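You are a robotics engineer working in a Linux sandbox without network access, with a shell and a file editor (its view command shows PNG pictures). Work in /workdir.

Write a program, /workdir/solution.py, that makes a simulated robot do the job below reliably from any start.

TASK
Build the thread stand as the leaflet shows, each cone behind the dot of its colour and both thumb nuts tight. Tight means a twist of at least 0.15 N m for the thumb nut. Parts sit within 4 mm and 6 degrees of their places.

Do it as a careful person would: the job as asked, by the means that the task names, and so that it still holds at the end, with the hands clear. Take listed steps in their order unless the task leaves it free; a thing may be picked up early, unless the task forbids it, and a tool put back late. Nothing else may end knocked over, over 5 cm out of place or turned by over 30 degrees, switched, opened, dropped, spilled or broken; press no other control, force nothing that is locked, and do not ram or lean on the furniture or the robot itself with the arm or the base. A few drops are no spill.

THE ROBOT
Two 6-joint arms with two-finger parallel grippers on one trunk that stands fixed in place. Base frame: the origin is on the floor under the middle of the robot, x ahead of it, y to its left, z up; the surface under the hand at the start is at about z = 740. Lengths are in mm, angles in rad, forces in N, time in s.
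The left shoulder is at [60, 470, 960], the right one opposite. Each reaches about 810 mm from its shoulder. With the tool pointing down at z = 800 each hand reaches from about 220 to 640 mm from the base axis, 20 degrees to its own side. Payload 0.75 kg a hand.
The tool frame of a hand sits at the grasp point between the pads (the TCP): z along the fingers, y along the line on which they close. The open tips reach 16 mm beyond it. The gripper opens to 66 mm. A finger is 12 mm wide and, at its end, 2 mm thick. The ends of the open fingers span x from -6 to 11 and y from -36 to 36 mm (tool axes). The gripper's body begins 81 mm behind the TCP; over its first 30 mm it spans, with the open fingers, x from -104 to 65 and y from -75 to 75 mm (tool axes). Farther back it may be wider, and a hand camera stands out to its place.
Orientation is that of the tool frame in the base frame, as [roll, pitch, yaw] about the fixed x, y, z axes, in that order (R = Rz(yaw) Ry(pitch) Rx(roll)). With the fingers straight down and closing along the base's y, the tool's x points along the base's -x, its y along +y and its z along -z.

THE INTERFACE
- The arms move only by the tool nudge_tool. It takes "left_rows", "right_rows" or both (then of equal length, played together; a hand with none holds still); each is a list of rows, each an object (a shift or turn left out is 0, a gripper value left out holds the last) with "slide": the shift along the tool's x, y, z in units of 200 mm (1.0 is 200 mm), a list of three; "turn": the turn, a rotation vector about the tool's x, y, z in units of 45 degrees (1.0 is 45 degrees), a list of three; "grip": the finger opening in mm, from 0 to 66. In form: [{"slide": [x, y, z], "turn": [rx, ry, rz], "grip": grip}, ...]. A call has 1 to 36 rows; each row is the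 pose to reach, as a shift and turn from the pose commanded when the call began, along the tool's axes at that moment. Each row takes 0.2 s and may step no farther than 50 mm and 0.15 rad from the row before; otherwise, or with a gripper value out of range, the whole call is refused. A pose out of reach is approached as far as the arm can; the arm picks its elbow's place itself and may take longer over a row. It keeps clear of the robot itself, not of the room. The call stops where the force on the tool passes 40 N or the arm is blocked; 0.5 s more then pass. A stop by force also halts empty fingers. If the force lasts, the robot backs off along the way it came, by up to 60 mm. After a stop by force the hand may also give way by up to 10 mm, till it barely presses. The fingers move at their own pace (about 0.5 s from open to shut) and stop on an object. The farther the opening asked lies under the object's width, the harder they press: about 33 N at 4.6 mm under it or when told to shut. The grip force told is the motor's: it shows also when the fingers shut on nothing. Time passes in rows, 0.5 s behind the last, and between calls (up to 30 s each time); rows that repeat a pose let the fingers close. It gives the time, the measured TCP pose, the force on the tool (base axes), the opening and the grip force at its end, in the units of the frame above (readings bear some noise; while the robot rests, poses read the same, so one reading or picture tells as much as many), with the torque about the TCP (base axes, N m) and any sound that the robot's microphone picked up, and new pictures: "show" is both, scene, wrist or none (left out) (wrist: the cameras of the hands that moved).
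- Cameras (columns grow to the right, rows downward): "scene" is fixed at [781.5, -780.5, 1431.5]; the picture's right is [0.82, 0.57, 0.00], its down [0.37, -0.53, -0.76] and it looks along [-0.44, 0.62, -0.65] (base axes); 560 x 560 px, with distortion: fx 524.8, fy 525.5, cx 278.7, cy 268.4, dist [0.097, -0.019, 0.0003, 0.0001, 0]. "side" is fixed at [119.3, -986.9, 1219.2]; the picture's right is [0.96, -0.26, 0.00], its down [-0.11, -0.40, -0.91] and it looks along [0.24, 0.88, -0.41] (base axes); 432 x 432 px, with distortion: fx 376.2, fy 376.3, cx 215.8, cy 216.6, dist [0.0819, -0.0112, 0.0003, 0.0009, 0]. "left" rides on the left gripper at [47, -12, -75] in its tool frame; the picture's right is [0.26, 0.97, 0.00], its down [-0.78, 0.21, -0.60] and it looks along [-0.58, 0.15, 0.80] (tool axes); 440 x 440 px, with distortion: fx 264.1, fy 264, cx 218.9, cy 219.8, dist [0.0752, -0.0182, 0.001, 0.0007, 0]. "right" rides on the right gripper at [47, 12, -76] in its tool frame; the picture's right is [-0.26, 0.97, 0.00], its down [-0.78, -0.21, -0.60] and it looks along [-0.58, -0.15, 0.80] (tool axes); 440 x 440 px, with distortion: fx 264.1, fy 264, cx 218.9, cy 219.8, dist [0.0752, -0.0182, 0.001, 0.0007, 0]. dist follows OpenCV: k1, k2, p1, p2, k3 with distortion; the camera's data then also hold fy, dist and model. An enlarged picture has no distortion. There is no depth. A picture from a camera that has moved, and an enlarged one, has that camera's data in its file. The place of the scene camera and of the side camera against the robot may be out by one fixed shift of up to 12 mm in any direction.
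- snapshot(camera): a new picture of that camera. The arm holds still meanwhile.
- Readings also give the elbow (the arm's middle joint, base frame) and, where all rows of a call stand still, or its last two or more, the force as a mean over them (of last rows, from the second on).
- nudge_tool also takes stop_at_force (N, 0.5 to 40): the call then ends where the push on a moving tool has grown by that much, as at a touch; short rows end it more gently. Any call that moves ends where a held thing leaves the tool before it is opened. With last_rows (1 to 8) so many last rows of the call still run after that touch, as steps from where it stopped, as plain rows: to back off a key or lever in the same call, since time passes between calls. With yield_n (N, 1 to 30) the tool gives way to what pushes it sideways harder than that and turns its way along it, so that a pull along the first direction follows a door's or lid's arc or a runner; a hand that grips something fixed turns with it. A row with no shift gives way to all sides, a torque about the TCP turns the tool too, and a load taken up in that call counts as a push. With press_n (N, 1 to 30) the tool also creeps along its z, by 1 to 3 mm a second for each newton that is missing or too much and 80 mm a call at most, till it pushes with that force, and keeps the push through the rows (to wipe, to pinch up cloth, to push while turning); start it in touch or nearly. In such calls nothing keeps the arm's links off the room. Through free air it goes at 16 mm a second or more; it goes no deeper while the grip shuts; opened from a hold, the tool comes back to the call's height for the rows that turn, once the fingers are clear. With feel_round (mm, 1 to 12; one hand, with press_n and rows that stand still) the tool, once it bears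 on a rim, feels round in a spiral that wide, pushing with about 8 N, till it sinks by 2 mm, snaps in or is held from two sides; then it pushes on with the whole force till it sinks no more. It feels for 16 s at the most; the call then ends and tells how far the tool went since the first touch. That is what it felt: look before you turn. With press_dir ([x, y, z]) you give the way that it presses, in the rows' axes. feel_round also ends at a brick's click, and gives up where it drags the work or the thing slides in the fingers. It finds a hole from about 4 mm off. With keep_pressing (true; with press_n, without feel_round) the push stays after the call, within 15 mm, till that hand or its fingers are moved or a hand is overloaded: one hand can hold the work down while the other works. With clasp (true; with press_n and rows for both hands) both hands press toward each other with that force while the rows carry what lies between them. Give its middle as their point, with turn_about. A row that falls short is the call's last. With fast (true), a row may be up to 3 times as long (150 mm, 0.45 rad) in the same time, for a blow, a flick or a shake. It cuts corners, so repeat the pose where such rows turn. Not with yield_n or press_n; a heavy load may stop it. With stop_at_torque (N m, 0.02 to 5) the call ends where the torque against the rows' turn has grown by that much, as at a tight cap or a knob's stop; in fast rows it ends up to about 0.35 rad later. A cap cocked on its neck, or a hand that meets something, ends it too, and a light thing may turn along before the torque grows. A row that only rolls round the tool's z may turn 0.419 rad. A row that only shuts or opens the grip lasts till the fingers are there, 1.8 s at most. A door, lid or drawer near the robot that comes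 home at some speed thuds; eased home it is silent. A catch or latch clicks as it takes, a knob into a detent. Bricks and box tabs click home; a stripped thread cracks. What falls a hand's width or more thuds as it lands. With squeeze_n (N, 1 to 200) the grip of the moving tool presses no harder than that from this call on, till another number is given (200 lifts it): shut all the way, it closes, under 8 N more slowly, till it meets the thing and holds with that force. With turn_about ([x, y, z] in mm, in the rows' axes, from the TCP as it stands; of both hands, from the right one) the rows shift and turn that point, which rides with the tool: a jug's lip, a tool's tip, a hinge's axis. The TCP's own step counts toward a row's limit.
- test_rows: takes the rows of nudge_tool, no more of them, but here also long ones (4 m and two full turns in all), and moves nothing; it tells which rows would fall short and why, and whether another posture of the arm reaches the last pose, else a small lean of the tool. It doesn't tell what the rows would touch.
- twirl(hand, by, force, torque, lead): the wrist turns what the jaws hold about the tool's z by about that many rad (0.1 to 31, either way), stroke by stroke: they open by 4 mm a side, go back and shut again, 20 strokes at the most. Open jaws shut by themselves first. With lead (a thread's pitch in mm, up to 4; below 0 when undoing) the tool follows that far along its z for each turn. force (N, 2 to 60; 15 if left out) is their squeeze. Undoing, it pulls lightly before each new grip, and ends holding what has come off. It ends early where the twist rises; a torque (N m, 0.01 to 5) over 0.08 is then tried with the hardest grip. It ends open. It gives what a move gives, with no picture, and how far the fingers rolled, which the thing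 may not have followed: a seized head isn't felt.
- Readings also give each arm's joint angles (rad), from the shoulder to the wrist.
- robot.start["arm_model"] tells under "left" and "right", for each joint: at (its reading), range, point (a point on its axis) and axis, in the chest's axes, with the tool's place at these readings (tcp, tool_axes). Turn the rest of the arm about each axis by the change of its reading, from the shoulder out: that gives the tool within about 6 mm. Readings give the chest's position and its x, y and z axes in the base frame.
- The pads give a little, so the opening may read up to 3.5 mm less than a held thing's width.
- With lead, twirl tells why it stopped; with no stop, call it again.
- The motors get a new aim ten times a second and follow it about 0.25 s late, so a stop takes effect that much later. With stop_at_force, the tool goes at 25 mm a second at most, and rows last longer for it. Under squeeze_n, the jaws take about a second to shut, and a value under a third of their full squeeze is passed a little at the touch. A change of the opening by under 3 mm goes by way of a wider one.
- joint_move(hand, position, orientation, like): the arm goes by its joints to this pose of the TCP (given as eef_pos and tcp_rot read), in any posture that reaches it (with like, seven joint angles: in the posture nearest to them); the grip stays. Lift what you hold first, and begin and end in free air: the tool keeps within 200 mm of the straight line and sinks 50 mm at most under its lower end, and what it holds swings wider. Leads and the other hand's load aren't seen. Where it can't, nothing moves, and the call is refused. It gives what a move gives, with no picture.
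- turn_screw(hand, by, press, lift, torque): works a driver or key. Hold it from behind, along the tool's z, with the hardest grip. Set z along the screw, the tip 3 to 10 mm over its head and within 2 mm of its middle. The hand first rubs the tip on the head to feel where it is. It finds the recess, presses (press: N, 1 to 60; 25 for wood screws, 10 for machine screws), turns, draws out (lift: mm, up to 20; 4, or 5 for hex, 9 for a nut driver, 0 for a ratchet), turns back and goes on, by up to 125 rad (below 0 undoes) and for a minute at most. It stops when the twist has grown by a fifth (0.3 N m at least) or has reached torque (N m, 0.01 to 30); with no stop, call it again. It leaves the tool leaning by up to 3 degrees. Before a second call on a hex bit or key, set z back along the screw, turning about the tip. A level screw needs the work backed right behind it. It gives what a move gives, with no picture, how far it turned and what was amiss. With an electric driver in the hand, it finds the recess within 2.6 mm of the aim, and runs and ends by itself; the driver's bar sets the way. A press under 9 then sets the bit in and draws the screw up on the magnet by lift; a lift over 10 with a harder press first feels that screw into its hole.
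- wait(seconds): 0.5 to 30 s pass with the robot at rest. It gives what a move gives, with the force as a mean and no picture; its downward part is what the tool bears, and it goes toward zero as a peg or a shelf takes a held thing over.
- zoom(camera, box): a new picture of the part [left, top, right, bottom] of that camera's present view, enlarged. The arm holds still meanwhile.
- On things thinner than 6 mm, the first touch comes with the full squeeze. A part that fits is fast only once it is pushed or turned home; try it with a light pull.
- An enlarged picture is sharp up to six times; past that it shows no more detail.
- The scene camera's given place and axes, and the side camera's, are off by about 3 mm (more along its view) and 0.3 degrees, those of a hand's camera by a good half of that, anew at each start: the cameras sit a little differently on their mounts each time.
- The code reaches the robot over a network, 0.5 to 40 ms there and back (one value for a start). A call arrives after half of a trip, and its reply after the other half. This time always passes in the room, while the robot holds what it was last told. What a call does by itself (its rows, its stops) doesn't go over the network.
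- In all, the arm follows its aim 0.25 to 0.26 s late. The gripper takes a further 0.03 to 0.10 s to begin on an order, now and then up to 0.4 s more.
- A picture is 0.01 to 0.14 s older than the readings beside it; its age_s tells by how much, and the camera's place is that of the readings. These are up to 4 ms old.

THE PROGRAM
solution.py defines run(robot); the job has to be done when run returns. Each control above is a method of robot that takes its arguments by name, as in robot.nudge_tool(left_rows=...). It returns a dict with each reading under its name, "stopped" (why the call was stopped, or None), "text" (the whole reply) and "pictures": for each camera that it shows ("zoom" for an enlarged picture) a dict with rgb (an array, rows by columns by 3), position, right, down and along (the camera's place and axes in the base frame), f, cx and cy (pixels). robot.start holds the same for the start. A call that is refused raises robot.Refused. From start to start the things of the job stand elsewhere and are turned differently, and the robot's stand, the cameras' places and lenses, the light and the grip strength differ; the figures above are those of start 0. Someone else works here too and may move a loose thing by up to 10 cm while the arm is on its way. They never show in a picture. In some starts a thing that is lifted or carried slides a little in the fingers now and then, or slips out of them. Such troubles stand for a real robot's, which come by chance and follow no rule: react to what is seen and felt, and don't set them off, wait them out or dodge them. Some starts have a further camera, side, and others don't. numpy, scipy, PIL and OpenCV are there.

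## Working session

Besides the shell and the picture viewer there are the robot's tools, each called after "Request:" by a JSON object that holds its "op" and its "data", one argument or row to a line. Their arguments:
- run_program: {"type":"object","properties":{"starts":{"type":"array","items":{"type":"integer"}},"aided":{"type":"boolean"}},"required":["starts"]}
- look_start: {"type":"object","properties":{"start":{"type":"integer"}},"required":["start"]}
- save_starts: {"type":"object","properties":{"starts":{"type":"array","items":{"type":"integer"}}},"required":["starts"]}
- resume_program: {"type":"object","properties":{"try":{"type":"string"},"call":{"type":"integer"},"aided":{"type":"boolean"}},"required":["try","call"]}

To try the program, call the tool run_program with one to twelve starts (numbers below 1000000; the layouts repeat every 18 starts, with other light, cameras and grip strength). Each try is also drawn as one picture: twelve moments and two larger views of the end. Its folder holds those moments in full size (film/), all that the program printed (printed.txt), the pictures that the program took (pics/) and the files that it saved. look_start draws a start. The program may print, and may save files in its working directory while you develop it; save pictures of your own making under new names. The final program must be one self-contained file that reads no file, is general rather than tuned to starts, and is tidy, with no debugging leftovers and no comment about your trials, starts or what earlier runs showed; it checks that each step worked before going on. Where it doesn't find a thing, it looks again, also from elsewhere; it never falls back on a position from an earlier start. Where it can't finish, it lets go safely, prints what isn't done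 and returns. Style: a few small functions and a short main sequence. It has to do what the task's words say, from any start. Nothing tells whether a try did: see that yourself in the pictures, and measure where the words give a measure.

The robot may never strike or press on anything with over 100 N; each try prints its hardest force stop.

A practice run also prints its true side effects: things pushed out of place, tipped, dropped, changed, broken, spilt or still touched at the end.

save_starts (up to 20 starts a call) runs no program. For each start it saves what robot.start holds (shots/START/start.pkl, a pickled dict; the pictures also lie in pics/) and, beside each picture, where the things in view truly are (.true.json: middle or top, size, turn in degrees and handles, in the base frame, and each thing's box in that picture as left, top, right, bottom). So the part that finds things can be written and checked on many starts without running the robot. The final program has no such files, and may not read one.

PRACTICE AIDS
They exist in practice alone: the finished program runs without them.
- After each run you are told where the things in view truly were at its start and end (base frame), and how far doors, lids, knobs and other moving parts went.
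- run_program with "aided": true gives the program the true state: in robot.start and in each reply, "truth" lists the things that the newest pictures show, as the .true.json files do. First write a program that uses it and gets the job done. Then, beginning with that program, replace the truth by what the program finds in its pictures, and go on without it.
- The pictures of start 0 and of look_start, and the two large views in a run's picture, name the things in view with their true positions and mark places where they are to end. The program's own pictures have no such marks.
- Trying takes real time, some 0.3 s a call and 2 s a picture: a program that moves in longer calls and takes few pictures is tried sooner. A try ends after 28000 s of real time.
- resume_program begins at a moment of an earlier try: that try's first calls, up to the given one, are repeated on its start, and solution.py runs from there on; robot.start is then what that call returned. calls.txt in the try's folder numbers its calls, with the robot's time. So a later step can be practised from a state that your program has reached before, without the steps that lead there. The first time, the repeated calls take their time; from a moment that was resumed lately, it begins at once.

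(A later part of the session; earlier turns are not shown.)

```bash
cd /workdir && cat src/50_world.py src/60_plan.py
```

```text
# ------------------------------------------------------------------- bench

ERROR_SPREAD = np.r_[radians([2, 2, 2, 2.5, 2.5, 2.5]), 2, 2, 2, radians([0.25] * 3), radians([0.03, 0.05])]
SIGHT_SPREAD = np.r_[0.3, 0.3, 0.3, radians([0.07] * 3)]


class Bench:
    """What is known of the robot's errors and of the things on the table."""

    def __init__(self, robot):
        self.robot = robot
        self.arms = [Arm(robot, side) for side in SIDES]
        self.place = np.zeros(3)        # x, y and heading of the base
        self.doubt = np.diag(np.r_[ERROR_SPREAD, ERROR_SPREAD, 100, 100, 1] ** 2)
        self.colours, self.parts, self.fixtures, self.trays = [], [], [], []

    @property
    def base(self):
        return shift([*self.place[:2], TABLE]) @ spin(2, self.place[2])

    def other(self, arm):
        return self.arms[1 - self.arms.index(arm)]

    def calibrate(self, arm, view, match, moved=0.0):
        """Kalman update of an arm's errors and the base's place from one sighting of the base."""
        seen = inv(view.pose) @ match.pose
        carry = np.kron(np.eye(2), seen[:3, :3])
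        carry[:3, 3:] = np.cross(seen[:3, 3], seen[:3, :3], axis=0)
        noise = carry @ inv(match.information) @ carry.T + np.diag(SIGHT_SPREAD ** 2)
        own = np.r_[14 * self.arms.index(arm) + np.arange(14), 28:31]
        self.doubt += np.diag(np.r_[0.005 * ERROR_SPREAD, 0.005 * ERROR_SPREAD, moved, moved, moved / 150] ** 2)

        def miss(x):
            base = shift([*x[14:16], TABLE]) @ spin(2, x[16])
            return untwist(inv(arm.camera(view.joints, x[:14])) @ base @ inv(seen))

        state = before = np.r_[self.arms[0].errors, self.arms[1].errors, self.place]
        slopes = np.zeros((6, len(state)))
        for _ in range(3):
            now = miss(state[own])
            slopes[:, own] = np.transpose([miss(state[own] + step) - now for step in 1e-5 * np.eye(17)]) / 1e-5
            gain = self.doubt @ slopes.T @ inv(slopes @ self.doubt @ slopes.T + noise)
            state = before - gain @ (now - slopes @ (state - before))
        self.doubt -= gain @ slopes @ self.doubt
        self.doubt = (self.doubt + self.doubt.T) / 2
        former = self.base
        self.arms[0].errors, self.arms[1].errors, self.place = np.split(state, [14, 28])
        for part in self.parts:
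            part.pose = self.base @ inv(former) @ part.pose if part.seated else part.pose
        view.pose = arm.camera(view.joints, arm.errors)

    def bodies(self, ignored=None):
        """All that a hand must keep clear of."""
        bodies = [box(np.eye(4), 2000, 2000, 0, TABLE), box(np.eye(4), 182, 650, 0, 835),
                  box(self.base, 177, 55, 0, PLATE, 14), *self.fixtures]
        bodies += [box(self.base @ shift([x, y, 0]), min(r, 11), min(r, 11), low, high, 2.5)
                   for x, y, r, low, _, high in BASE_SOLIDS]
        skipped = [ignored] + [arm.load for arm in self.arms]
        return bodies + [body for part in self.parts if part not in skipped for body in part.bodies]

    def floor(self, pose):
        """The height of what a loose part stands on."""
        for frame, half, height in [(self.base, (177, 55), PLATE)] + [(t, (115, 157), TRAY_FLOOR) for t in self.trays]:
            if (abs((inv(frame) @ pose)[:2, 3]) < half).all():
                return TABLE + height
        return TABLE

    def masked(self, view, wanted=None):
        """A view without the parts that may hide the wanted part, or the base."""
        near = [part for part in self.parts if wanted is None or part.top[2] > wanted.pose[2, 3] + 3
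                and apart(part.pose, view.pose) < apart(wanted.pose, view.pose) - 8]
        return view.without([corners(body, 2) for part in near for body in part.bodies])

    def sight_base(self, arm, moved=1.0):
        """Improves the calibration and the base's place; false if the base is plainly not where it was."""
        view = self.masked(arm.picture())
        match = fit(view, base_outline, self.base, [8, 8, 8, 2, 2, 2], [14, 9, 5, 3, 2])
        log('base', arm.side, match.share, match.count, untwist(inv(self.base) @ match.pose) * [1, 1, 1, 57, 57, 57], view=view if self.parts else None, shape=base_outline, pose=match.pose)
        if match.share > 0.65 and match.count > 45:
            self.calibrate(arm, view, match, moved)
        return match.share > 0.45 or match.count <= 40 * match.share

    def note_fixtures(self, views):
        self.trays = [find_tray(views, side) for side in SIDES]
        rack, sheet = self.trays[0] @ shift([0, 118, 0]), find_leaflet(views)
        self.leaflet = box(sheet, 215, 153, -6, 4)
        prop = shift([*sheet[:2, 3], TABLE]) @ spin(2, heading(sheet)) @ shift([0, 60, 0])
        self.fixtures = [box(rack, 75, 18, 0, 36), box(find_wall(views) @ shift([-200, 0, 0]), 205, 900, 0, 900),
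                         self.leaflet, box(prop, 190, 70, 0, 120)]
        self.fixtures += [box(self.trays[0] @ shift([x, 60, 0]), 2.3, 2.3, 0, 14, 2.3) for x in (-70, 0, 70)]
        for tray, side in itertools.product(self.trays, (1, -1)):
            self.fixtures += [box(tray @ shift([115.5 * side, 0, 0]), 2.5, 160, 0, TRAY_RIM),
                              box(tray @ shift([0, 157.5 * side, 0]), 118, 2.5, 0, TRAY_RIM)]
        self.parts += [Part(POST, rack @ shift([x, 0, TRAY_FLOOR])) for x in (50, -50)]
        bar = find_bar(views).pose
        self.parts.append(Part(BAR, bar))
        self.fixtures.append(box(up(TABLE - bar[2, 3]) @ bar, 182, 34, 0, TRAY_RIM))

    def note_round_parts(self, views):
        """Replaces the loose turned parts by those that these views show."""
        self.parts = [part for part in self.parts if part.seated or not isinstance(part.kind, Round)]
        sockets = [box(self.base @ shift([*at, 0]), 11, 11, PLATE, SOCKET_TOP) for at in SOCKETS]
        views = [view.without([corners(body, 2) for body in sockets + [self.leaflet]]) for view in views]
        for kind in (CONE, DISH, HOLDER, NUT, BOBBIN):
            found = [(match, view) for view in views
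                     for match in find_round(self.masked(view), kind, (170, -700), (700, 1400))]
            for match, view in sorted(found, key=lambda pair: -pair[0].count * pair[0].share):
                pose = lowered(view, kind, match.pose, self.floor(match.pose))
                if distances(pose[None, :3, 3] + [0, 0, 4], [b for p in self.parts for b in p.bodies]).min() > 6:
                    self.parts.append(Part(kind, pose, cone_colour(view, pose) if kind is CONE else None))


def lowered(view, kind, pose, floor):
    """A sighted pose moved along the line of sight until it stands on a floor."""
    sight = put(pose, [0, 0, kind.height]) - view.pose[:3, 3]
    return shift(sight * (floor - pose[2, 3]) / sight[2]) @ pose


def cone_colour(view, pose):
    return colour_name(colour_at(view, put(pose, arc((0, 0, 97), 19, 0)[:, :3])))


def distances(points, bodies):
    """From each point to each body; negative inside."""
    poses, halves, rounding = (np.array(column, np.float32) for column in zip(*bodies))
    frames = inv(poses)
    x, y, z = (abs(np.float32(points) @ frames[:, i, :3].T + frames[:, i, 3]) - halves[:, i] for i in range(3))

    def joined(a, b):
        return np.hypot(a.clip(0), b.clip(0)) + np.maximum(a, b).clip(None, 0)

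    return joined(joined(x + rounding, y + rounding) - rounding, z)


# ---------------------------------------------------------------- planning

STANDOFF, NUT_REACH = 50.0, 546.0


def clearances(arm, q, gap, bodies, loaded=False):
    """From each of the arm's spheres to each body near them, for any number of postures."""
    centres, radii = arm.spheres(q, gap, loaded)
    some = centres.reshape(-1, len(radii), 3)[:, ::7].reshape(-1, 3)
    near = distances(np.unique((some / 40).round() * 40, axis=0), bodies).min(0)
    return distances(centres, [body for body, far in zip(bodies, near) if far < max(near.min(), 0) + 150]) - radii[:, None]


def cost_of(arm, tools, gap, bodies):
    """How awkward each tool pose is; infinite where it is out of reach or blocked. Plans leave a reserve."""
    q, reserve = inverse(arm.side, tools), bool(arm.load)
    cost, ok = np.full(q.shape[:-1], np.inf), leeway(q).min(-1) > -0.05 * reserve
    if ok.any():
        room = clearances(arm, q[ok], gap, bodies).min(-2)
        strain = 30 * ((0.25 - leeway(q[ok])).clip(0) ** 2).sum(-1) + 0.1 * abs(q[ok][:, 5])
        cost[ok] = np.where(room.min(-1) > -3 * reserve, ((10 - room).clip(0) ** 2).sum(-1) / 10 + strain, np.inf)
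    return cost


def visit_cost(arm, tools, kind, lift, bodies):
    """The cost of coming to tool poses with open fingers and of lifting from them, or the reverse."""
    gap = opening(kind)
    return (cost_of(arm, tools, gap, bodies) + cost_of(arm, tools @ up(-STANDOFF / 2), gap, bodies) / 2
            + cost_of(arm, tools @ up(-STANDOFF), OPEN, bodies) / 2 + cost_of(arm, up(lift) @ tools, gap, bodies) / 2)


def opening(kind):
    return kind.width + 11


def travel(bench, arm, goal, grip=None):
    """Moves an arm to a posture, rising as high as it must to keep clear of things."""
    bodies = bench.bodies() + bench.other(arm).bodies
    gap, ends, options = max(arm.gap, grip or 0), forward(arm.side, [arm.q, goal]), []
    for lifts in sorted(itertools.product((0, 50, 100, 150, 200, 300), repeat=2), key=sum):
        rise, fall = (inverse(arm.side, up(np.arange(50, lift + 1, 50)) @ end).clip(JOINT_LOW, JOINT_HIGH)
                      for lift, end in zip(lifts, ends))
        path = [*rise, *fall[::-1], goal]
        steps = np.vstack([np.linspace(a, b, 3 + int(abs(b - a).max() / 0.05)) for a, b in zip([arm.q, *path], path)])
        room = clearances(arm, steps, gap, bodies, True)
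        options.append((room[room < np.minimum(room[0], room[-1]) - 2].min(initial=99), path))
        if options[-1][0] > 30:
            break
    room, path = max(options, key=lambda option: option[0] - len(option[1]) / 10)
    if room < 0:
        raise Trouble('there is no free way for the %s arm' % arm.side)
    follow({arm: path}, grip, 0.6 if room < 20 else 1.2 if arm.load else 1.8)


def posture(arm, x, y, z, yaw, lean):
    """Joint angles for a pose of the left hand, or its mirror image for the right; in degrees."""
    side = SIDES[arm.side]
    return inverse(arm.side, shift([x, side * y, z]) @ pointing(radians(-side * yaw), radians(lean)))


def park(bench, arm):
    rest = posture(arm, 270, 450, 1060, 0, 0)
    if abs(arm.q - rest).max() > 0.1:
        travel(bench, arm, rest)


def call_up(bench, arm):
    """Clears the table for one arm."""
    if not bench.other(arm).load:
        park(bench, bench.other(arm))


@dataclass
class Seat:
    """Where a part belongs: its pose on the base, and how far above that it meets its pin or socket."""
    kind: object
    place: np.ndarray
    depth: float
    colour: str = None
    part: Part = None

    @property
    def grips(self):
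        return self.kind.grips[:5 if self.kind is POST else 8]


def best_carry(bench, part, start, end, depth, grips):
    """The cheapest (cost, arm, grip in the part's frame) to take a part from one pose to another."""
    bodies, options = bench.bodies(part), []
    choices = part.kind.turns[:, None] @ grips
    for arm in bench.arms:
        cost = visit_cost(arm, start @ choices, part.kind, 45, bodies)
        if np.isfinite(cost).any():
            cost += visit_cost(arm, end @ choices, part.kind, depth + 20, bodies).min(0) + 0.1 * np.arange(len(grips)) ** 2
        best = np.unravel_index(cost.argmin(), cost.shape)
        options.append((cost[best], arm, choices[best]))
    return min(options, key=lambda option: option[0])


def best_turn(bench, arm, pose, depth):
    """The cheapest (cost, turn of the part) to put a part at a pose as it is held."""
    kind = arm.load.kind
    cost = visit_cost(arm, up(3) @ pose @ kind.turns @ inv(arm.hold), kind, depth + 10, bench.bodies())
    return cost.min(), kind.turns[cost.argmin()]


def best_relay(bench, part, seat):
    """The cheapest (cost, arm, grip) to take a part to a spot from where it can go on to its seat, if it has one."""
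    options = [(np.inf, None, None)]
    for spot in free_spots(bench, part):
        cost, arm, grip = best_carry(bench, part, part.pose, spot, 30, part.kind.grips)
        options.append((cost + (cost < np.inf and onward_cost(bench, part, spot, seat)), arm, grip))
    return min(options, key=lambda option: option[0])


def onward_cost(bench, part, spot, seat):
    return 2 * best_carry(bench, part, spot, bench.base @ seat.place, seat.depth, seat.grips)[0] if seat else 0


def best_handover(bench, part, seat):
    """Giver, its grip, the taker's grip and the part's pose for passing a part from hand to hand."""
    bodies, kind = bench.bodies(part), part.kind
    giver = min(bench.arms, key=lambda arm: 0 if arm.load else norm(shoulder(arm.side) - part.top))
    taker, choices = bench.other(giver), kind.turns[:, None] @ kind.grips
    if giver.load:
        misfit = norm((giver.hold @ choices)[..., :3, :3] - np.eye(3), axis=(2, 3))
        fetch = np.where(misfit == misfit.min(), 0, np.inf)
    else:
        fetch = visit_cost(giver, part.pose @ choices, kind, 45, bodies)
    bring = visit_cost(taker, bench.base @ seat.place @ choices, kind, seat.depth + 20, bodies)
    bring[:], bring[:, len(seat.grips):] = bring.min(0), np.inf
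    middles = shift([(x, y, 900) for x in (300, 360, 420) for y in (-60, 0, 60)])
    meetings, options = (middles[:, None] @ Round.turns[::2]).reshape(-1, 4, 4), [(np.inf,)]
    gives, takes = ([(choice, cost + visit_cost(arm, meetings @ choice, kind, 0, bodies))
                     for choice, cost in zip(choices[costs < np.inf], costs[costs < np.inf])]
                    for arm, costs in ((giver, fetch), (taker, bring)))
    hand = np.array(hand_spheres(opening(kind)))
    for (give, first), (take, second) in itertools.product(gives, takes):
        spans = norm(put(give, hand[:, :3])[:, None] - put(take, hand[:, :3]), axis=2)
        room = (spans - hand[:, 3] - hand[:, 3:]).min()
        if room > 8:
            options.append(((first + second).min() - min(room, 30) / 5, give, take, meetings[(first + second).argmin()]))
    cost, *plan = min(options, key=lambda option: option[0])
    if np.isinf(cost):
        raise Trouble('the %s cannot be passed from hand to hand' % kind.name)
    return giver, *plan


def best_slide(bench):
    """The shortest free shift of the base after which an upright hand reaches each nut."""
    slides = np.array([(x, y, 0) for x in range(-150, 1, 5) for y in range(-150, 151, 5)])
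    sockets = put(shift(slides) @ bench.base, [(*at, 0) for at in SOCKETS])
    reach = np.min([norm((sockets - shoulder(side))[..., :2], axis=2) for side in SIDES], 0).max(1)
    rim = put(bench.base, rectangle((0, 0, 10), 177, 55, 0, 10, 14)[:, :3])
    bodies = bench.fixtures + [body for part in bench.parts if not part.seated for body in part.bodies]
    cost = norm(slides, axis=1) + 10 * (reach - NUT_REACH + 8 * slides.any(1)).clip(0)
    for slide in slides[np.argsort(cost)]:
        if not slide.any() or distances(np.vstack([rim + slide / 2, rim + slide]), bodies).min() > 3:
            return slide


def free_spots(bench, part):
    """Poses where a part could stand in between, those that both arms reach well first."""
    spots = shift([(x, y, 0) for x in range(250, 600, 12) for y in range(-264, 265, 24)])
    spots[:, 2, 3] = [bench.floor(spot) for spot in spots]
    brim = shift(arc((0, 0, 0), min(part.kind.radius, 20), 0, 6)[:, :3])
    level = [all(bench.floor(point) == spot[2, 3] for point in spot @ brim) for spot in spots]
    bodies = bench.bodies(part)
    upright = [box(pose, *half[:2], -900, 900, corner) if slant(pose) < 0.1 else (pose, half, corner)
               for pose, half, corner in bodies]
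    tall = np.array([corners(body)[:, 2].max() for body in bodies]) > spots[:, 2, 3:] + 2
    room = np.where(tall, distances(spots[:, :3, 3], upright), np.inf).min(1) - part.kind.radius
    cost = np.hypot(spots[:, 0, 3] - 60, abs(spots[:, 1, 3]) + 470) - 3 * room.clip(None, 30)
    chosen = []
    for i in np.argsort(cost):
        if level[i] and room[i] > 8 and all(apart(spots[i], other) > 40 for other in chosen):
            chosen.append(spots[i])
    return chosen[:10]
```

```bash
cd /workdir && cat src/70_skills.py src/80_main.py
```

```text
# ----------------------------------------------------------------- looking

FIRST_LOOKS = [(350, 130, 1050, 70, -5), (380, 160, 1050, 35, 0), (300, 120, 1060, 45, 0), (420, 200, 1050, 90, 5)]
SURVEY = [(300, 120, 1060, 20, -10), (290, 320, 1070, 10, -10), (290, 510, 1070, 10, -10),
          (490, 480, 1040, 5, -3), (480, 260, 1040, 10, -3), (350, 130, 1050, 70, -5)]
TILES = [(0, 0, 0.56, 0.56), (0.44, 0, 1, 0.56), (0.22, 0.3, 0.78, 0.86)]
CALIBRATION = [(60, 260, -100, 0), (0, 260, -40, 5), (60, 260, 30, 0), (40, 260, 100, 0), (0, 190, 150, -20),
               (70, 180, 80, -5), (0, 180, 0, 10), (70, 180, -70, -10), (20, 190, -150, -20)]


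def locate_base(bench, arm, moved=0):
    """Finds the base anew and reads the colours of its dots."""
    call_up(bench, arm)
    for place in FIRST_LOOKS:
        travel(bench, arm, posture(arm, *place), OPEN)
        view = arm.picture()
        match = find_base(view)
        colours = dot_colours(view, match.pose)
        if match.share > 0.6 and match.count > 120 and (bench.colours or set(colours) == set(HUES)):
            if not bench.colours:
                bench.place, bench.colours = np.r_[match.pose[:2, 3], heading(match.pose)], colours
            return bench.calibrate(arm, view, match, moved)
    raise Trouble('the base was not found')


def calibrate(bench, arm):
    """Looks at the base from all round."""
    locate_base(bench, arm)
    side = SIDES[arm.side]
    for along, height, yaw, lean in CALIBRATION:
        point = bench.base[:3, 3] + [0, side * along, PLATE]
        bearing = np.arctan2(*(point - shoulder(arm.side))[1::-1])
        tool = shift(point) @ pointing(bearing - side * radians(yaw), radians(lean)) @ shift([20, 0, -height])
        travel(bench, arm, inverse(arm.side, tool).clip(JOINT_LOW, JOINT_HIGH))
        if not bench.sight_base(arm, moved=0):
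            locate_base(bench, arm, 100)


def survey(bench, arm):
    """Wide and enlarged views of this arm's half of the table."""
    call_up(bench, arm)
    wide, close = [], []
    for place in SURVEY:
        travel(bench, arm, posture(arm, *place), OPEN)
        wide.append(arm.picture())
        close += [arm.picture(tile) for tile in TILES]
    return wide, close


def measure(bench, arm, part, spread, rise=4.0):
    """Fits a part in a close picture. It may lie so many mm aside and higher, and a held one may have swivelled."""
    kind, size = part.kind, part.kind.height + part.kind.radius
    tilt, swivel = 0.3 + size / 130, 200 / (size + 30) * (arm.load is part)
    hidden = arm.load.bodies if arm.load not in (None, part) else []
    if kind is POST and part.pose[2, 3] < TABLE + SOCKET_TOP - 10:
        hidden.append(box(part.pose, 6, 6, 0, 30))
    view = bench.masked(arm.look(part, spread + 8), part).without([corners(body, 2) for body in hidden])
    match = seek_part(view, kind, part.pose, [spread, spread, rise, tilt, tilt + swivel, 5], heading(inv(part.pose) @ arm.tool))
    log('measure', kind.name, arm.side, match.share, match.count, match.pose[:3, 3] - part.pose[:3, 3], np.degrees(slant(match.pose)), view=view, shape=kind.outline, pose=match.pose, extra=(part.pose, arm.tool, bench.base, arm.load is part, spread, rise))
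    return match


# ---------------------------------------------------------------- handling

def reach_for(bench, part, grips):
    """Looks at a part from close by and brings the open fingers of one or both hands around it."""
    kind, seen = part.kind, {}
    for arm, grip in grips.items():
        travel(bench, arm, inverse(arm.side, part.pose @ grip @ up(-STANDOFF)), OPEN)
    for arm, grip in grips.items():
        match = measure(bench, arm, part, 12, 4 if from_above(grip) else 0.1)
        if match.share < 0.45:
            raise Trouble('the %s is not where it was' % kind.name)
        part.pose = seen[arm] = match.pose
    for arm, grip in grips.items():
        steer({arm: seen[arm] @ grip @ up(-30)}, (2.5, 2.5, 5), opening(kind))
        steer({arm: seen[arm] @ grip}, 1.5)
    return seen


def from_above(grip):
    return grip[2, 2] < -0.6


def grasp(bench, part, grips):
    seen = reach_for(bench, part, grips)
    set_fingers(grips, 0)
    log('gap', [arm.gap for arm in grips])
    if any(abs(arm.gap - part.kind.width + 1) > 5 for arm in grips):
        raise Trouble('the fingers missed the %s' % part.kind.name)
    for arm in grips:
        arm.load, arm.hold = part, inv(arm.tool) @ seen[arm]
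    check_hold(bench, grips)


def pick(bench, part, grips):
    if len(grips) == 1:
        call_up(bench, *grips)
    grasp(bench, part, grips)
    part.home = part.pose
    glide({arm: up(45) @ arm.tool for arm in grips})
    check_hold(bench, grips)


def check_hold(bench, arms):
    """Measures how the part lies in the fingers."""
    for arm in arms:
        part, kind = arm.load, arm.load.kind
        part.pose = arm.tool @ arm.hold
        match = measure(bench, arm, part, 3, 3 if from_above(arm.hold) else 0.1)
        if match.share < 0.4:
            raise Trouble('the %s is not in the fingers as it should be' % kind.name)
        part.pose, arm.hold = match.pose, inv(arm.tool) @ match.pose
        log('hold', arm.hold[:3, 3], np.degrees(arm.hold[:2, 2]), arm.gap)


def holding(arms, pose):
    """The tool poses that bring the held part to a pose."""
    return {arm: pose @ inv(arm.hold) for arm in arms}


def carry(bench, arm, pose, depth):
    """Takes the held part over a pose, and gives that pose turned as it suits the arm."""
    cost, turn = best_turn(bench, arm, pose, depth)
    if np.isinf(cost):
        raise Trouble('the %s cannot be put there as it is held' % arm.load.kind.name)
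    travel(bench, arm, inverse(arm.side, up(depth + 30) @ pose @ turn @ inv(arm.hold)))
    check_hold(bench, [arm])
    return pose @ turn


def let_go(arms):
    set_fingers(arms, opening(arms[0].load.kind))
    for arm in arms:
        arm.load = None
    glide({arm: arm.tool @ up(-STANDOFF) for arm in arms})


def lower(arms, pose):
    """Stands the held part down at a pose from over it."""
    steer(holding(arms, up(36) @ pose), (2, 2, 5), point=arms[0].hold[:3, 3])
    glide(holding(arms, up(-4) @ pose), pace=0.3, free=False)
    arms[0].load.pose = pose
    let_go(arms)


def set_down(bench, arm, seat=None):
    """Stands the held part on a free spot, if possible on one from where it can go on to a seat."""
    spots = free_spots(bench, arm.load) + [arm.load.home]
    costs = [best_turn(bench, arm, spot, 10)[0] + min(onward_cost(bench, arm.load, spot, seat), 500) for spot in spots]
    log('relay', spots[np.argmin(costs)][:3, 3], min(costs))
    lower([arm], carry(bench, arm, spots[np.argmin(costs)], 10))


def hand_over(bench, part, seat):
    """Passes a part from one hand to the other, which it gives."""
    giver, give, take, meeting = best_handover(bench, part, seat)
    log('plan', giver.side, give[2, 3], np.degrees(np.arcsin(-give[2, 0])), take[2, 3], np.degrees(np.arcsin(-take[2, 0])), meeting[:3, 3])
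    if not giver.load:
        pick(bench, part, {giver: give})
    travel(bench, giver, inverse(giver.side, meeting @ inv(giver.hold)))
    check_hold(bench, [giver])
    grasp(bench, part, {bench.other(giver): take})
    let_go([giver])
    park(bench, giver)
    return bench.other(giver)


def make_room(bench, part):
    """Moves the loose part that is most in the way to another one."""
    near = min(map(shoulder, SIDES), key=lambda point: norm(point - part.top))
    front = part.top + 90 * (near - part.top) / norm(near - part.top)
    others = [other for other in bench.parts if isinstance(other.kind, Round) and not other.seated and other is not part]
    for other in sorted(others, key=lambda other: distances(front[None], other.bodies).min())[:2]:
        cost, arm, grip = best_relay(bench, other, None)
        if cost < np.inf:
            log('plan', 'room', other.kind.name, other.pose[:3, 3])
            pick(bench, other, {arm: grip})
            other.home = free_spots(bench, other)[0]
            return set_down(bench, arm)
    raise Trouble('the %s is out of reach' % part.kind.name)


def fetch(bench, seat):
    """Gets the handiest loose part for a seat into a hand that can fit it, and gives that arm."""
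    goal = bench.base @ seat.place
    for arm in bench.arms:
        if arm.load:
            return arm if best_turn(bench, arm, goal, seat.depth)[0] < np.inf and from_above(arm.hold) else hand_over(bench, arm.load, seat)
    loose = [part for part in bench.parts if part.kind is seat.kind and part.colour == seat.colour and not part.seated]
    if not loose:
        raise Trouble('no %s was found' % seat.kind.name)
    part = min(loose, key=lambda part: apart(part.pose, goal))
    for detour in (4, 12, 24, 48):
        cost, arm, grip = best_carry(bench, part, part.pose, goal, seat.depth, seat.grips)
        relay = best_relay(bench, part, seat) if cost > detour and part.kind is not POST else (np.inf,)
        if cost < relay[0] / 3 + detour:
            log('direct', cost, arm.side, np.degrees(np.arcsin(-grip[2, 0])))
            pick(bench, part, {arm: grip})
            return arm
        if part.kind is POST:
            return hand_over(bench, part, seat)
        if np.isinf(relay[0]):
            make_room(bench, part)
        else:
            pick(bench, part, {relay[1]: relay[2]})
            set_down(bench, relay[1], seat)
    raise Trouble('the %s is out of reach' % part.kind.name)


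# -------------------------------------------------------------- assembling

STROKE, TIGHT = 5.6, 0.15
TRIES = shift(np.vstack([np.zeros(3), *(arc((0, 0, 0), 1.2 * ring, 0, 3 * ring)[:, :3] for ring in (1, 2))]))


def draw_base_closer(bench):
    """Slides the base by its far socket if an upright hand could not reach a nut."""
    slide = shift(best_slide(bench))
    if not slide[:3, 3].any():
        return
    sockets = sorted(bench.base @ shift([(*at, 0) for at in SOCKETS]), key=lambda socket: socket[1, 3])
    arm, socket = max(zip(bench.arms, sockets), key=lambda pair: apart(shift(shoulder(pair[0].side)), pair[1]))
    tools = (socket @ SOCKET.turns[:, None] @ SOCKET.grips).reshape(-1, 4, 4)
    cost = visit_cost(arm, tools, SOCKET, 30, bench.bodies())
    if np.isinf(cost.min()):
        raise Trouble('the base is out of reach')
    tool = tools[cost.argmin()]
    call_up(bench, arm)
    travel(bench, arm, inverse(arm.side, tool @ up(-STANDOFF)), opening(SOCKET))
    steer({arm: tool @ up(-25)}, 3)
    steer({arm: tool}, 2)
    set_fingers([arm], 0)
    glide({arm: slide @ tool}, pace=0.1, free=False)
    log('drawn', slide[:3, 3], arm.tool[:3, 3] - (slide @ tool)[:3, 3], arm.reply[arm.side + '_wrist_force'])
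    glide({arm: arm.tool}, free=False)
    set_fingers([arm], opening(SOCKET))
    glide({arm: arm.tool @ up(-STANDOFF)})
    locate_base(bench, arm, 50)


def engage(arms, mouth, point=(0, 0, 0)):
    """Lowers a point of the held part onto its pin or into its socket; false if it rests on the edge."""
    arm, foot = arms[0], put(arms[0].hold, point)
    steer(holding(arms, up(10) @ mouth), (2, 2, 4), point=foot)
    steer(holding(arms, up(4) @ mouth), (0.8, 0.8, 4), point=foot)
    glide(holding(arms, up(-10) @ mouth), pace=0.1, free=False)
    log('engage', put(arm.tool, foot) - put(mouth, point), arm.reply[arm.side + '_wrist_force'])
    return put(arm.tool, foot)[2] < put(mouth, point)[2] - 4


def push_home(bench, arms, pose, depth):
    """Lowers the engaged part to a pose in stages, and tells whether it is seen to be there."""
    def short(height):
        return max(arm.tool[2, 3] - tool[2, 3] for arm, tool in holding(arms, up(height) @ pose).items())

    for height in [*np.arange(depth - 22, 10, -30), -6]:
        glide(holding(arms, up(height) @ pose), pace=0.3, free=False)
        log('down', short(height), arms[0].reply[arms[0].side + '_wrist_force'])
        if height > 0 and short(height) > 10:
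            return False
    check_hold(bench, arms)
    log('home', short(0))
    return short(0) < 4


def sight_seat(bench, arm, seat):
    """Takes the held part over its seat and gives that pose; a socket or a stud is measured by itself."""
    place = inv(bench.base) @ carry(bench, arm, bench.base @ seat.place, seat.depth)
    if not bench.sight_base(arm):
        raise Trouble('the base is not where it was')
    pose, guide = bench.base @ place, {POST: SOCKET, NUT: STUD}.get(seat.kind)
    if guide:
        outwards = np.sign(arm.tool[:3, 1] @ (pose - bench.base)[:3, 3])
        glide({arm: arm.tool @ shift([0, 25 * outwards, 0] if guide is SOCKET else [-25, 0, 0])})
        match = measure(bench, arm, Part(guide, up(seat.depth - guide.height) @ pose), 4, 0.1)
        if match.share > 0.5 and apart(match.pose, pose) < 7:
            pose[:2, 3] = match.pose[:2, 3]
    return pose


def fit_on(bench, seat):
    """Fetches a part and puts it onto its seat, trying all around while it rests on an edge."""
    arm = fetch(bench, seat)
    for offset in TRIES:
        pose = sight_seat(bench, arm, seat)
        if engage([arm], offset @ up(seat.depth) @ pose) and push_home(bench, [arm], pose, seat.depth):
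            glide(holding([arm], pose), free=False)
            return leave(bench, [arm], seat, pose)
        glide(holding([arm], up(seat.depth + 30) @ pose), pace=0.3, free=False)
        check_hold(bench, [arm])
    raise Trouble('the %s does not go on' % seat.kind.name)


def leave(bench, arms, seat, pose):
    """Lets go of a part on its seat and checks that it stays there."""
    part = arms[0].load
    let_go(arms)
    part.pose = pose
    for arm in arms:
        for _ in range(2):
            match = measure(bench, arm, part, 3)
            if match.share > 0.4 and norm(match.pose[:3, 3] - pose[:3, 3]) < 7:
                break
            glide({arm: up(30) @ arm.tool})
        else:
            raise Trouble('the %s does not sit in its place' % part.kind.name)
    part.pose, part.seated, seat.part = match.pose, True, part


def spanning(bar, hole, towards):
    """A pose of the bar, the same way round as the given one, with one hole at a point; and that hole."""
    way = np.subtract(towards, hole) / norm(np.subtract(towards, hole))
    end = np.array([-160 * np.sign(way @ bar[:3, 0]), 0, 0])
    x, y, z = way * np.sign(way @ bar[:3, 0])
    return shift(hole) @ spin(2, np.arctan2(y, x)) @ spin(1, -np.arcsin(z)) @ shift(-end), end


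def lift_bar(bench, bar, goal, height):
    bodies, grips = bench.bodies(bar), {}
    for arm in bench.arms:
        choices = BAR.turns[int(bar.pose[1, 0] * SIDES[arm.side] > 0)] @ BAR.grips
        cost = (visit_cost(arm, bar.pose @ choices, BAR, 45, bodies) + np.arange(len(choices))
                + visit_cost(arm, goal @ choices, BAR, height, bodies))
        if np.isinf(cost.min()):
            raise Trouble('the guide bar is out of reach')
        grips[arm] = choices[cost.argmin()]
        log('plan', arm.side, cost.argmin(), cost.min())
        park(bench, arm)
    pick(bench, bar, grips)
    glide(holding(bench.arms, up(goal[2, 3] + height - bar.pose[2, 3]) @ bar.pose))


def fit_bar(bench, seat):
    """Lifts the bar with both hands and lowers it over one stud, then over the other."""
    arms, bar = bench.arms, next(part for part in bench.parts if part.kind is BAR)
    posts = sorted((part for part in bench.parts if part.kind is POST), key=lambda post: post.top[1])
    goal = up(-seat.depth) @ spanning(bar.pose, posts[0].top, posts[1].top)[0]
    if not arms[0].load:
        lift_bar(bench, bar, goal, seat.depth + 35)
    for offset in TRIES:
        glide(holding(arms, up(seat.depth + 35) @ goal), free=False)
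        check_hold(bench, arms)
        for arm, post in zip(arms, posts):
            match = measure(bench, arm, post, 4, 0.1)
            post.pose = match.pose if match.share > 0.5 else post.pose
        right, left = (put(offset, post.top) for post in posts)
        goal = inv(offset) @ up(-seat.depth) @ spanning(goal, right, left)[0]
        if (engage(arms, *spanning(goal, right, left + [0, 0, 20]))
                and engage(arms[::-1], *spanning(goal, left, right - [0, 0, 17])) and push_home(bench, arms, goal, seat.depth)):
            leave(bench, arms, seat, goal)
            return bench.fixtures.append(box(goal, 172, 11, -200, 0))
    raise Trouble('the guide bar does not go on')


def wind_back(bench, arm, nut):
    """Turns the open hand back round a nut and centres it there."""
    set_fingers([arm], opening(NUT))
    follow({arm: [np.r_[arm.q[:5], -STROKE / 2]]}, pace=3)
    match = measure(bench, arm, nut, 3, 2)
    if match.share < 0.3:
        raise Trouble('the thumb nut is not on its stud')
    nut.pose = match.pose
    steer({arm: shift(nut.pose[:3, 3]) @ spin(2, heading(arm.tool)) @ NUT.grips[0]}, 1.5)


def twist_borne(arm):
    """Grips a nut, turns on in small steps and gives the most twist felt beyond the wrist's own friction."""
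    idle, most = roll(arm, 0.1), 0.0
    set_fingers([arm], 0)
    for _ in range(10):
        most = max(most, roll(arm, 0.025) - idle)
        log('proof', idle, -arm.read_pose[:3, 2] @ arm.reply[arm.side + '_torque'], arm.reading[5], arm.gap)
        if most > 1.6 * TIGHT:
            break
    return most


def tighten(bench, seat):
    """Runs a nut down its stud, stroke by stroke, until it lies on the bar and bears the twist."""
    nut = seat.part
    arm = min(bench.arms, key=lambda arm: norm(shoulder(arm.side) - nut.top))
    choices = NUT.turns @ NUT.grips[0]
    call_up(bench, arm)
    reach_for(bench, nut, {arm: choices[abs(inverse(arm.side, nut.pose @ choices)[:, 5]).argmin()]})
    wind_back(bench, arm, nut)
    for _ in range(12):
        set_fingers([arm], 0)
        felt = roll(arm, STROKE, stop_at_torque=TIGHT)
        stiff = arm.reply['stopped'] or felt > TIGHT
        log('stroke', felt, arm.reading[5], arm.gap, arm.reply[arm.side + '_grip_force'], arm.reply['stopped'])
        wind_back(bench, arm, nut)
        log('nut z', nut.pose[2, 3] - TABLE - POST_FOOT - 208)
        if stiff and twist_borne(arm) > 1.15 * TIGHT:
            break
    else:
        raise Trouble('the thumb nut does not get tight')
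    set_fingers([arm], opening(NUT))
    glide({arm: arm.tool @ up(-STANDOFF)})
    arm.settle()
    if nut.pose[2, 3] > TABLE + seat.place[2, 3] - 3:
        raise Trouble('the thumb nut sticks above the bar')


# -------------------------------------------------------------------- main

def get_ready(bench):
    """Calibrates both arms and finds everything on the table."""
    bench.fixtures = [box(shift([600, side * 500, 0]), 170, 360, 0, 990) for side in (1, -1)]
    wide, close = [], []
    for arm in bench.arms[::-1]:
        calibrate(bench, arm)
        for views, new in zip((wide, close), survey(bench, arm)):
            views += [(arm, view) for view in new]
    for arm, view in wide + close:
        view.pose = arm.camera(view.joints, arm.errors)
    bench.note_fixtures([view for _, view in wide])
    bench.note_round_parts([view for _, view in close])


def list_seats(bench):
    seats = [Seat(BOBBIN, shift([*PIN, PLATE]), PIN_TOP - PLATE)]
    spindles = sorted(zip(SPINDLES, bench.colours), key=lambda pair: put(bench.base, [*pair[0], 0])[1])
    seats += [Seat(DISH, shift([*at, PLATE]), SPINDLE_TOP - PLATE) for at, _ in spindles[::-1]]
    seats += [Seat(HOLDER, shift([*at, PLATE + 18]), SPINDLE_TOP - PLATE - 18) for at, _ in spindles]
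    seats += [Seat(CONE, shift([*at, PLATE + 3]), SPINDLE_TOP - PLATE - 3, colour) for at, colour in spindles]
    sockets = sorted(SOCKETS, key=lambda at: -put(bench.base, [*at, 0])[1])
    seats += [Seat(POST, shift([*at, POST_FOOT]), SOCKET_TOP - POST_FOOT) for at in sockets]
    seats += [Seat(BAR, shift([*np.mean(SOCKETS, 0), POST_FOOT + 200]), 20)]
    return seats + [Seat(NUT, shift([*at, POST_FOOT + 214]), 6) for at in sockets]


def free_hands(bench):
    """Opens and draws back each hand that has lost its part or has not taken one over."""
    for arm in bench.arms:
        shared = arm.load and arm.load.kind is POST and bench.other(arm).load and from_above(arm.hold)
        if shared or arm.load and arm.gap < arm.load.kind.width - 6:
            arm.load = None
        if not arm.load and arm.gap < OPEN - 3:
            set_fingers([arm], min(arm.gap + 11, OPEN))
            send({arm: (arm.aim @ up(-45))[None]})
        arm.settle()


def recover(bench):
    """Puts down a turned part that is still held and, with empty hands, looks for everything again."""
    free_hands(bench)
    for arm in bench.arms:
        if arm.load and isinstance(arm.load.kind, Round):
            glide({arm: up(max(0, TABLE + SPINDLE_TOP + 20 - (arm.tool @ arm.hold)[2, 3])) @ arm.tool}, free=False)
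            set_down(bench, arm)
    if not any(arm.load for arm in bench.arms):
        bench.note_round_parts([view for arm in bench.arms for view in survey(bench, arm)[1]])
        log([p.kind.name + str(p.colour or '') for p in bench.parts if not p.seated])


def persist(bench, step, *details):
    """Does a step, and after any trouble takes stock and tries it again."""
    for _ in range(3):
        try:
            return step(bench, *details)
        except (Trouble, bench.robot.Refused) as trouble:
            log('TROUBLE', trouble, snap=1)
            recover(bench)
    step(bench, *details)


def finish(bench):
    """Puts down what is still held and takes both hands clear."""
    for arm in bench.arms:
        park(bench, arm)


def run(robot):
    bench, todo = Bench(robot), []
    try:
        get_ready(bench)
        log([p.kind.name + str(p.colour or '') for p in bench.parts])
        todo = list_seats(bench)
        persist(bench, draw_base_closer)
        while todo:
            log('=== seat', todo[0].kind.name, todo[0].place[:3, 3])
            persist(bench, fit_bar if todo[0].kind is BAR else fit_on, todo[0])
            if todo[0].kind is NUT:
                persist(bench, tighten, todo[0])
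            todo.pop(0)
        print('The thread stand is built.')
    except (Trouble, robot.Refused) as trouble:
        log('FAIL', trouble, snap=1)
        print('Stopped: %s. Not done: %s.' % (trouble, ', '.join(seat.kind.name for seat in todo) or 'everything'))
    finish(bench)
```

```bash
cd /workdir; cat dev/build.sh; cat dev/devhead.py 2>/dev/null | head -80; ls dev tmp | head -150; ls runs
```

```text
#!/bin/bash
cd /workdir; cat src/*.py > solution.py; if [ -n "$1" ]; then cat dev/devhead.py dev/tail_$1.py >> solution.py; fi; python3 -c "import ast;ast.parse(open('solution.py').read())"


# ================= DEV =================
import pickle, time, sys, traceback
LOG=[]
class Rec:
    def __init__(s,robot): s.r=robot; s.Refused=robot.Refused; s.start=robot.start; s.n=0; s.t=0; s.truth=robot.start.get('truth'); LOG.append(('start',{},s.strip(robot.start),0))
    def strip(s,r):
        d=dict(r); d['pictures']={k:{a:b for a,b in v.items() if a!='rgb'} for k,v in r.get('pictures',{}).items()}; return d
    def __getattr__(s,name):
        def f(**kw):
            t=time.time(); r=getattr(s.r,name)(**kw); s.n+=1; s.t=r.get('t',s.t)
            if r.get('truth'): s.truth=r['truth']
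            LOG.append((name,kw,s.strip(r),time.time()-t)); return r
        return f
    def save(s): pickle.dump(LOG,open('log.pkl','wb'))
np.set_printoptions(precision=2,suppress=True,linewidth=170)
OUT=[None,None,0]
def log(*a,view=None,shape=None,pose=None,extra=None,snap=0):
    if OUT[0] is None: OUT[0]=open('out.txt','w')
    f=lambda x:'%.2f'%x if isinstance(x,(float,np.floating)) else ' '.join(map(f,x)) if isinstance(x,list) else str(np.round(x,1)) if isinstance(x,np.ndarray) else str(x)
    s=' '.join(f(x) for x in a); rb=OUT[1]
    if snap:
        cv2.imwrite('t%04d.jpg'%rb.n,rb.r.zoom(camera='scene',box=[130,70,530,470])['pictures']['zoom']['rgb'][:,:,::-1]); s+=' @'+'>'.join(f.name for f in traceback.extract_tb(sys.exc_info()[2]))
    if view is not None:
        im=view.image.copy(); im[view.covered>0]=im[view.covered>0]*.8+[25,0,0]; im=im.clip(0,255).astype(np.uint8)
        if shape is not None:
            for p in projected(view,shape,pose)[1]: cv2.circle(im,tuple(((p)*16).astype(int)),10,(255,0,255),-1,cv2.LINE_AA,4)
        cv2.imwrite('m%04d.jpg'%rb.n,im[:,:,::-1])
        d=dict(view.__dict__); d['image']=cv2.imencode('.png',d['image'].astype(np.uint8))[1]; d['covered']=cv2.imencode('.png',d['covered'])[1]
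        pickle.dump((s,d,pose,extra),open('v%04d.pkl'%rb.n,'wb'))
    OUT[0].write('%d %.0fs %s\n'%(rb.n,rb.t,' '.join(s.split()))); OUT[0].flush()
def WHICH(robot):
    D={(316.2, 158.9, 1079.8): 0, (355.4, 219.3, 1047.9): 1, (333.2, 114.4, 1034.5): 2, (326.6, 133.6, 1013.0): 3, (349.1, 229.9, 1081.5): 4, (351.7, 226.2, 1064.8): 5, (368.2, 195.8, 1035.8): 6, (336.7, 247.0, 1053.5): 7, (387.1, 155.0, 955.8): 8, (367.0, 198.3, 1043.0): 9, (390.9, 284.2, 1045.7): 10, (354.8, 220.0, 1071.8): 11, (368.1, 197.2, 1018.3): 12, (444.3, 326.0, 985.6): 13, (329.7, 127.4, 1009.4): 14, (427.8, 298.1, 977.4): 15, (312.6, 165.5, 1041.4): 16, (375.1, 233.3, 997.5): 17}
    k=min(D,key=lambda k:norm(np.subtract(k,robot.start['left_eef_pos'])))
    return D[k] if norm(np.subtract(k,robot.start['left_eef_pos']))<1 else -1
dev:
base0.py
build.sh
devhead.py
dry.py
fit0.py
kin0.py
lib.py
off.py
replay.py
state.py
tail_a.py
tail_b.py
tail_close.py
tail_f.py
tail_survey.py

tmp:
FX.pkl
V.pkl
a.jpg
a.png
b.png
bench0.pkl
bench1.pkl
bench13.pkl
bench16.pkl
bench3.pkl
bench5.pkl
bench7.pkl
bench9.pkl
c.png
eng.py
j.py
mont.py
plot.py
sol020.py
src024
st.py
state0.pkl
state1.pkl
state10.pkl
state11.pkl
state12.pkl
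state13.pkl
state15.pkl
state16.pkl
state2.pkl
state3.pkl
state4.pkl
state5.pkl
state6.pkl
state7.pkl
state8.pkl
state9.pkl
sub.py
t1.py
t10.py
t11.py
t12.py
t13.py
t14.py
t15.py
t16.py
t17.py
t18.py
t19.py
t2.py
t20.py
t21.py
t22.py
t23.py
t3.py
t4.py
t5.py
t6.py
t7.py
t8.py
t9.py
tr.sh
002_start2
003_start0
004_start0
004_start4
004_start9
005_start2
006_start2
007_start3
008_start3
009_start8
010_start0
010_start8
011_start0
012_start0
012_start1
012_start13
012_start16
012_start3
012_start5
012_start7
012_start9
013_start0
014_start0
015_start0
016_start0
016_start1
016_start3
017_start0
017_start13
017_start5
018_start0
018_start10
018_start16
019_start16
019_start7
020_start0
020_start16
020_start7
021_start16
022_start16
023_start16
024_start18
024_start19
024_start20
024_start21
024_start22
024_start24
024_start26
024_start27
024_start29
024_start30
024_start31
024_start33
```

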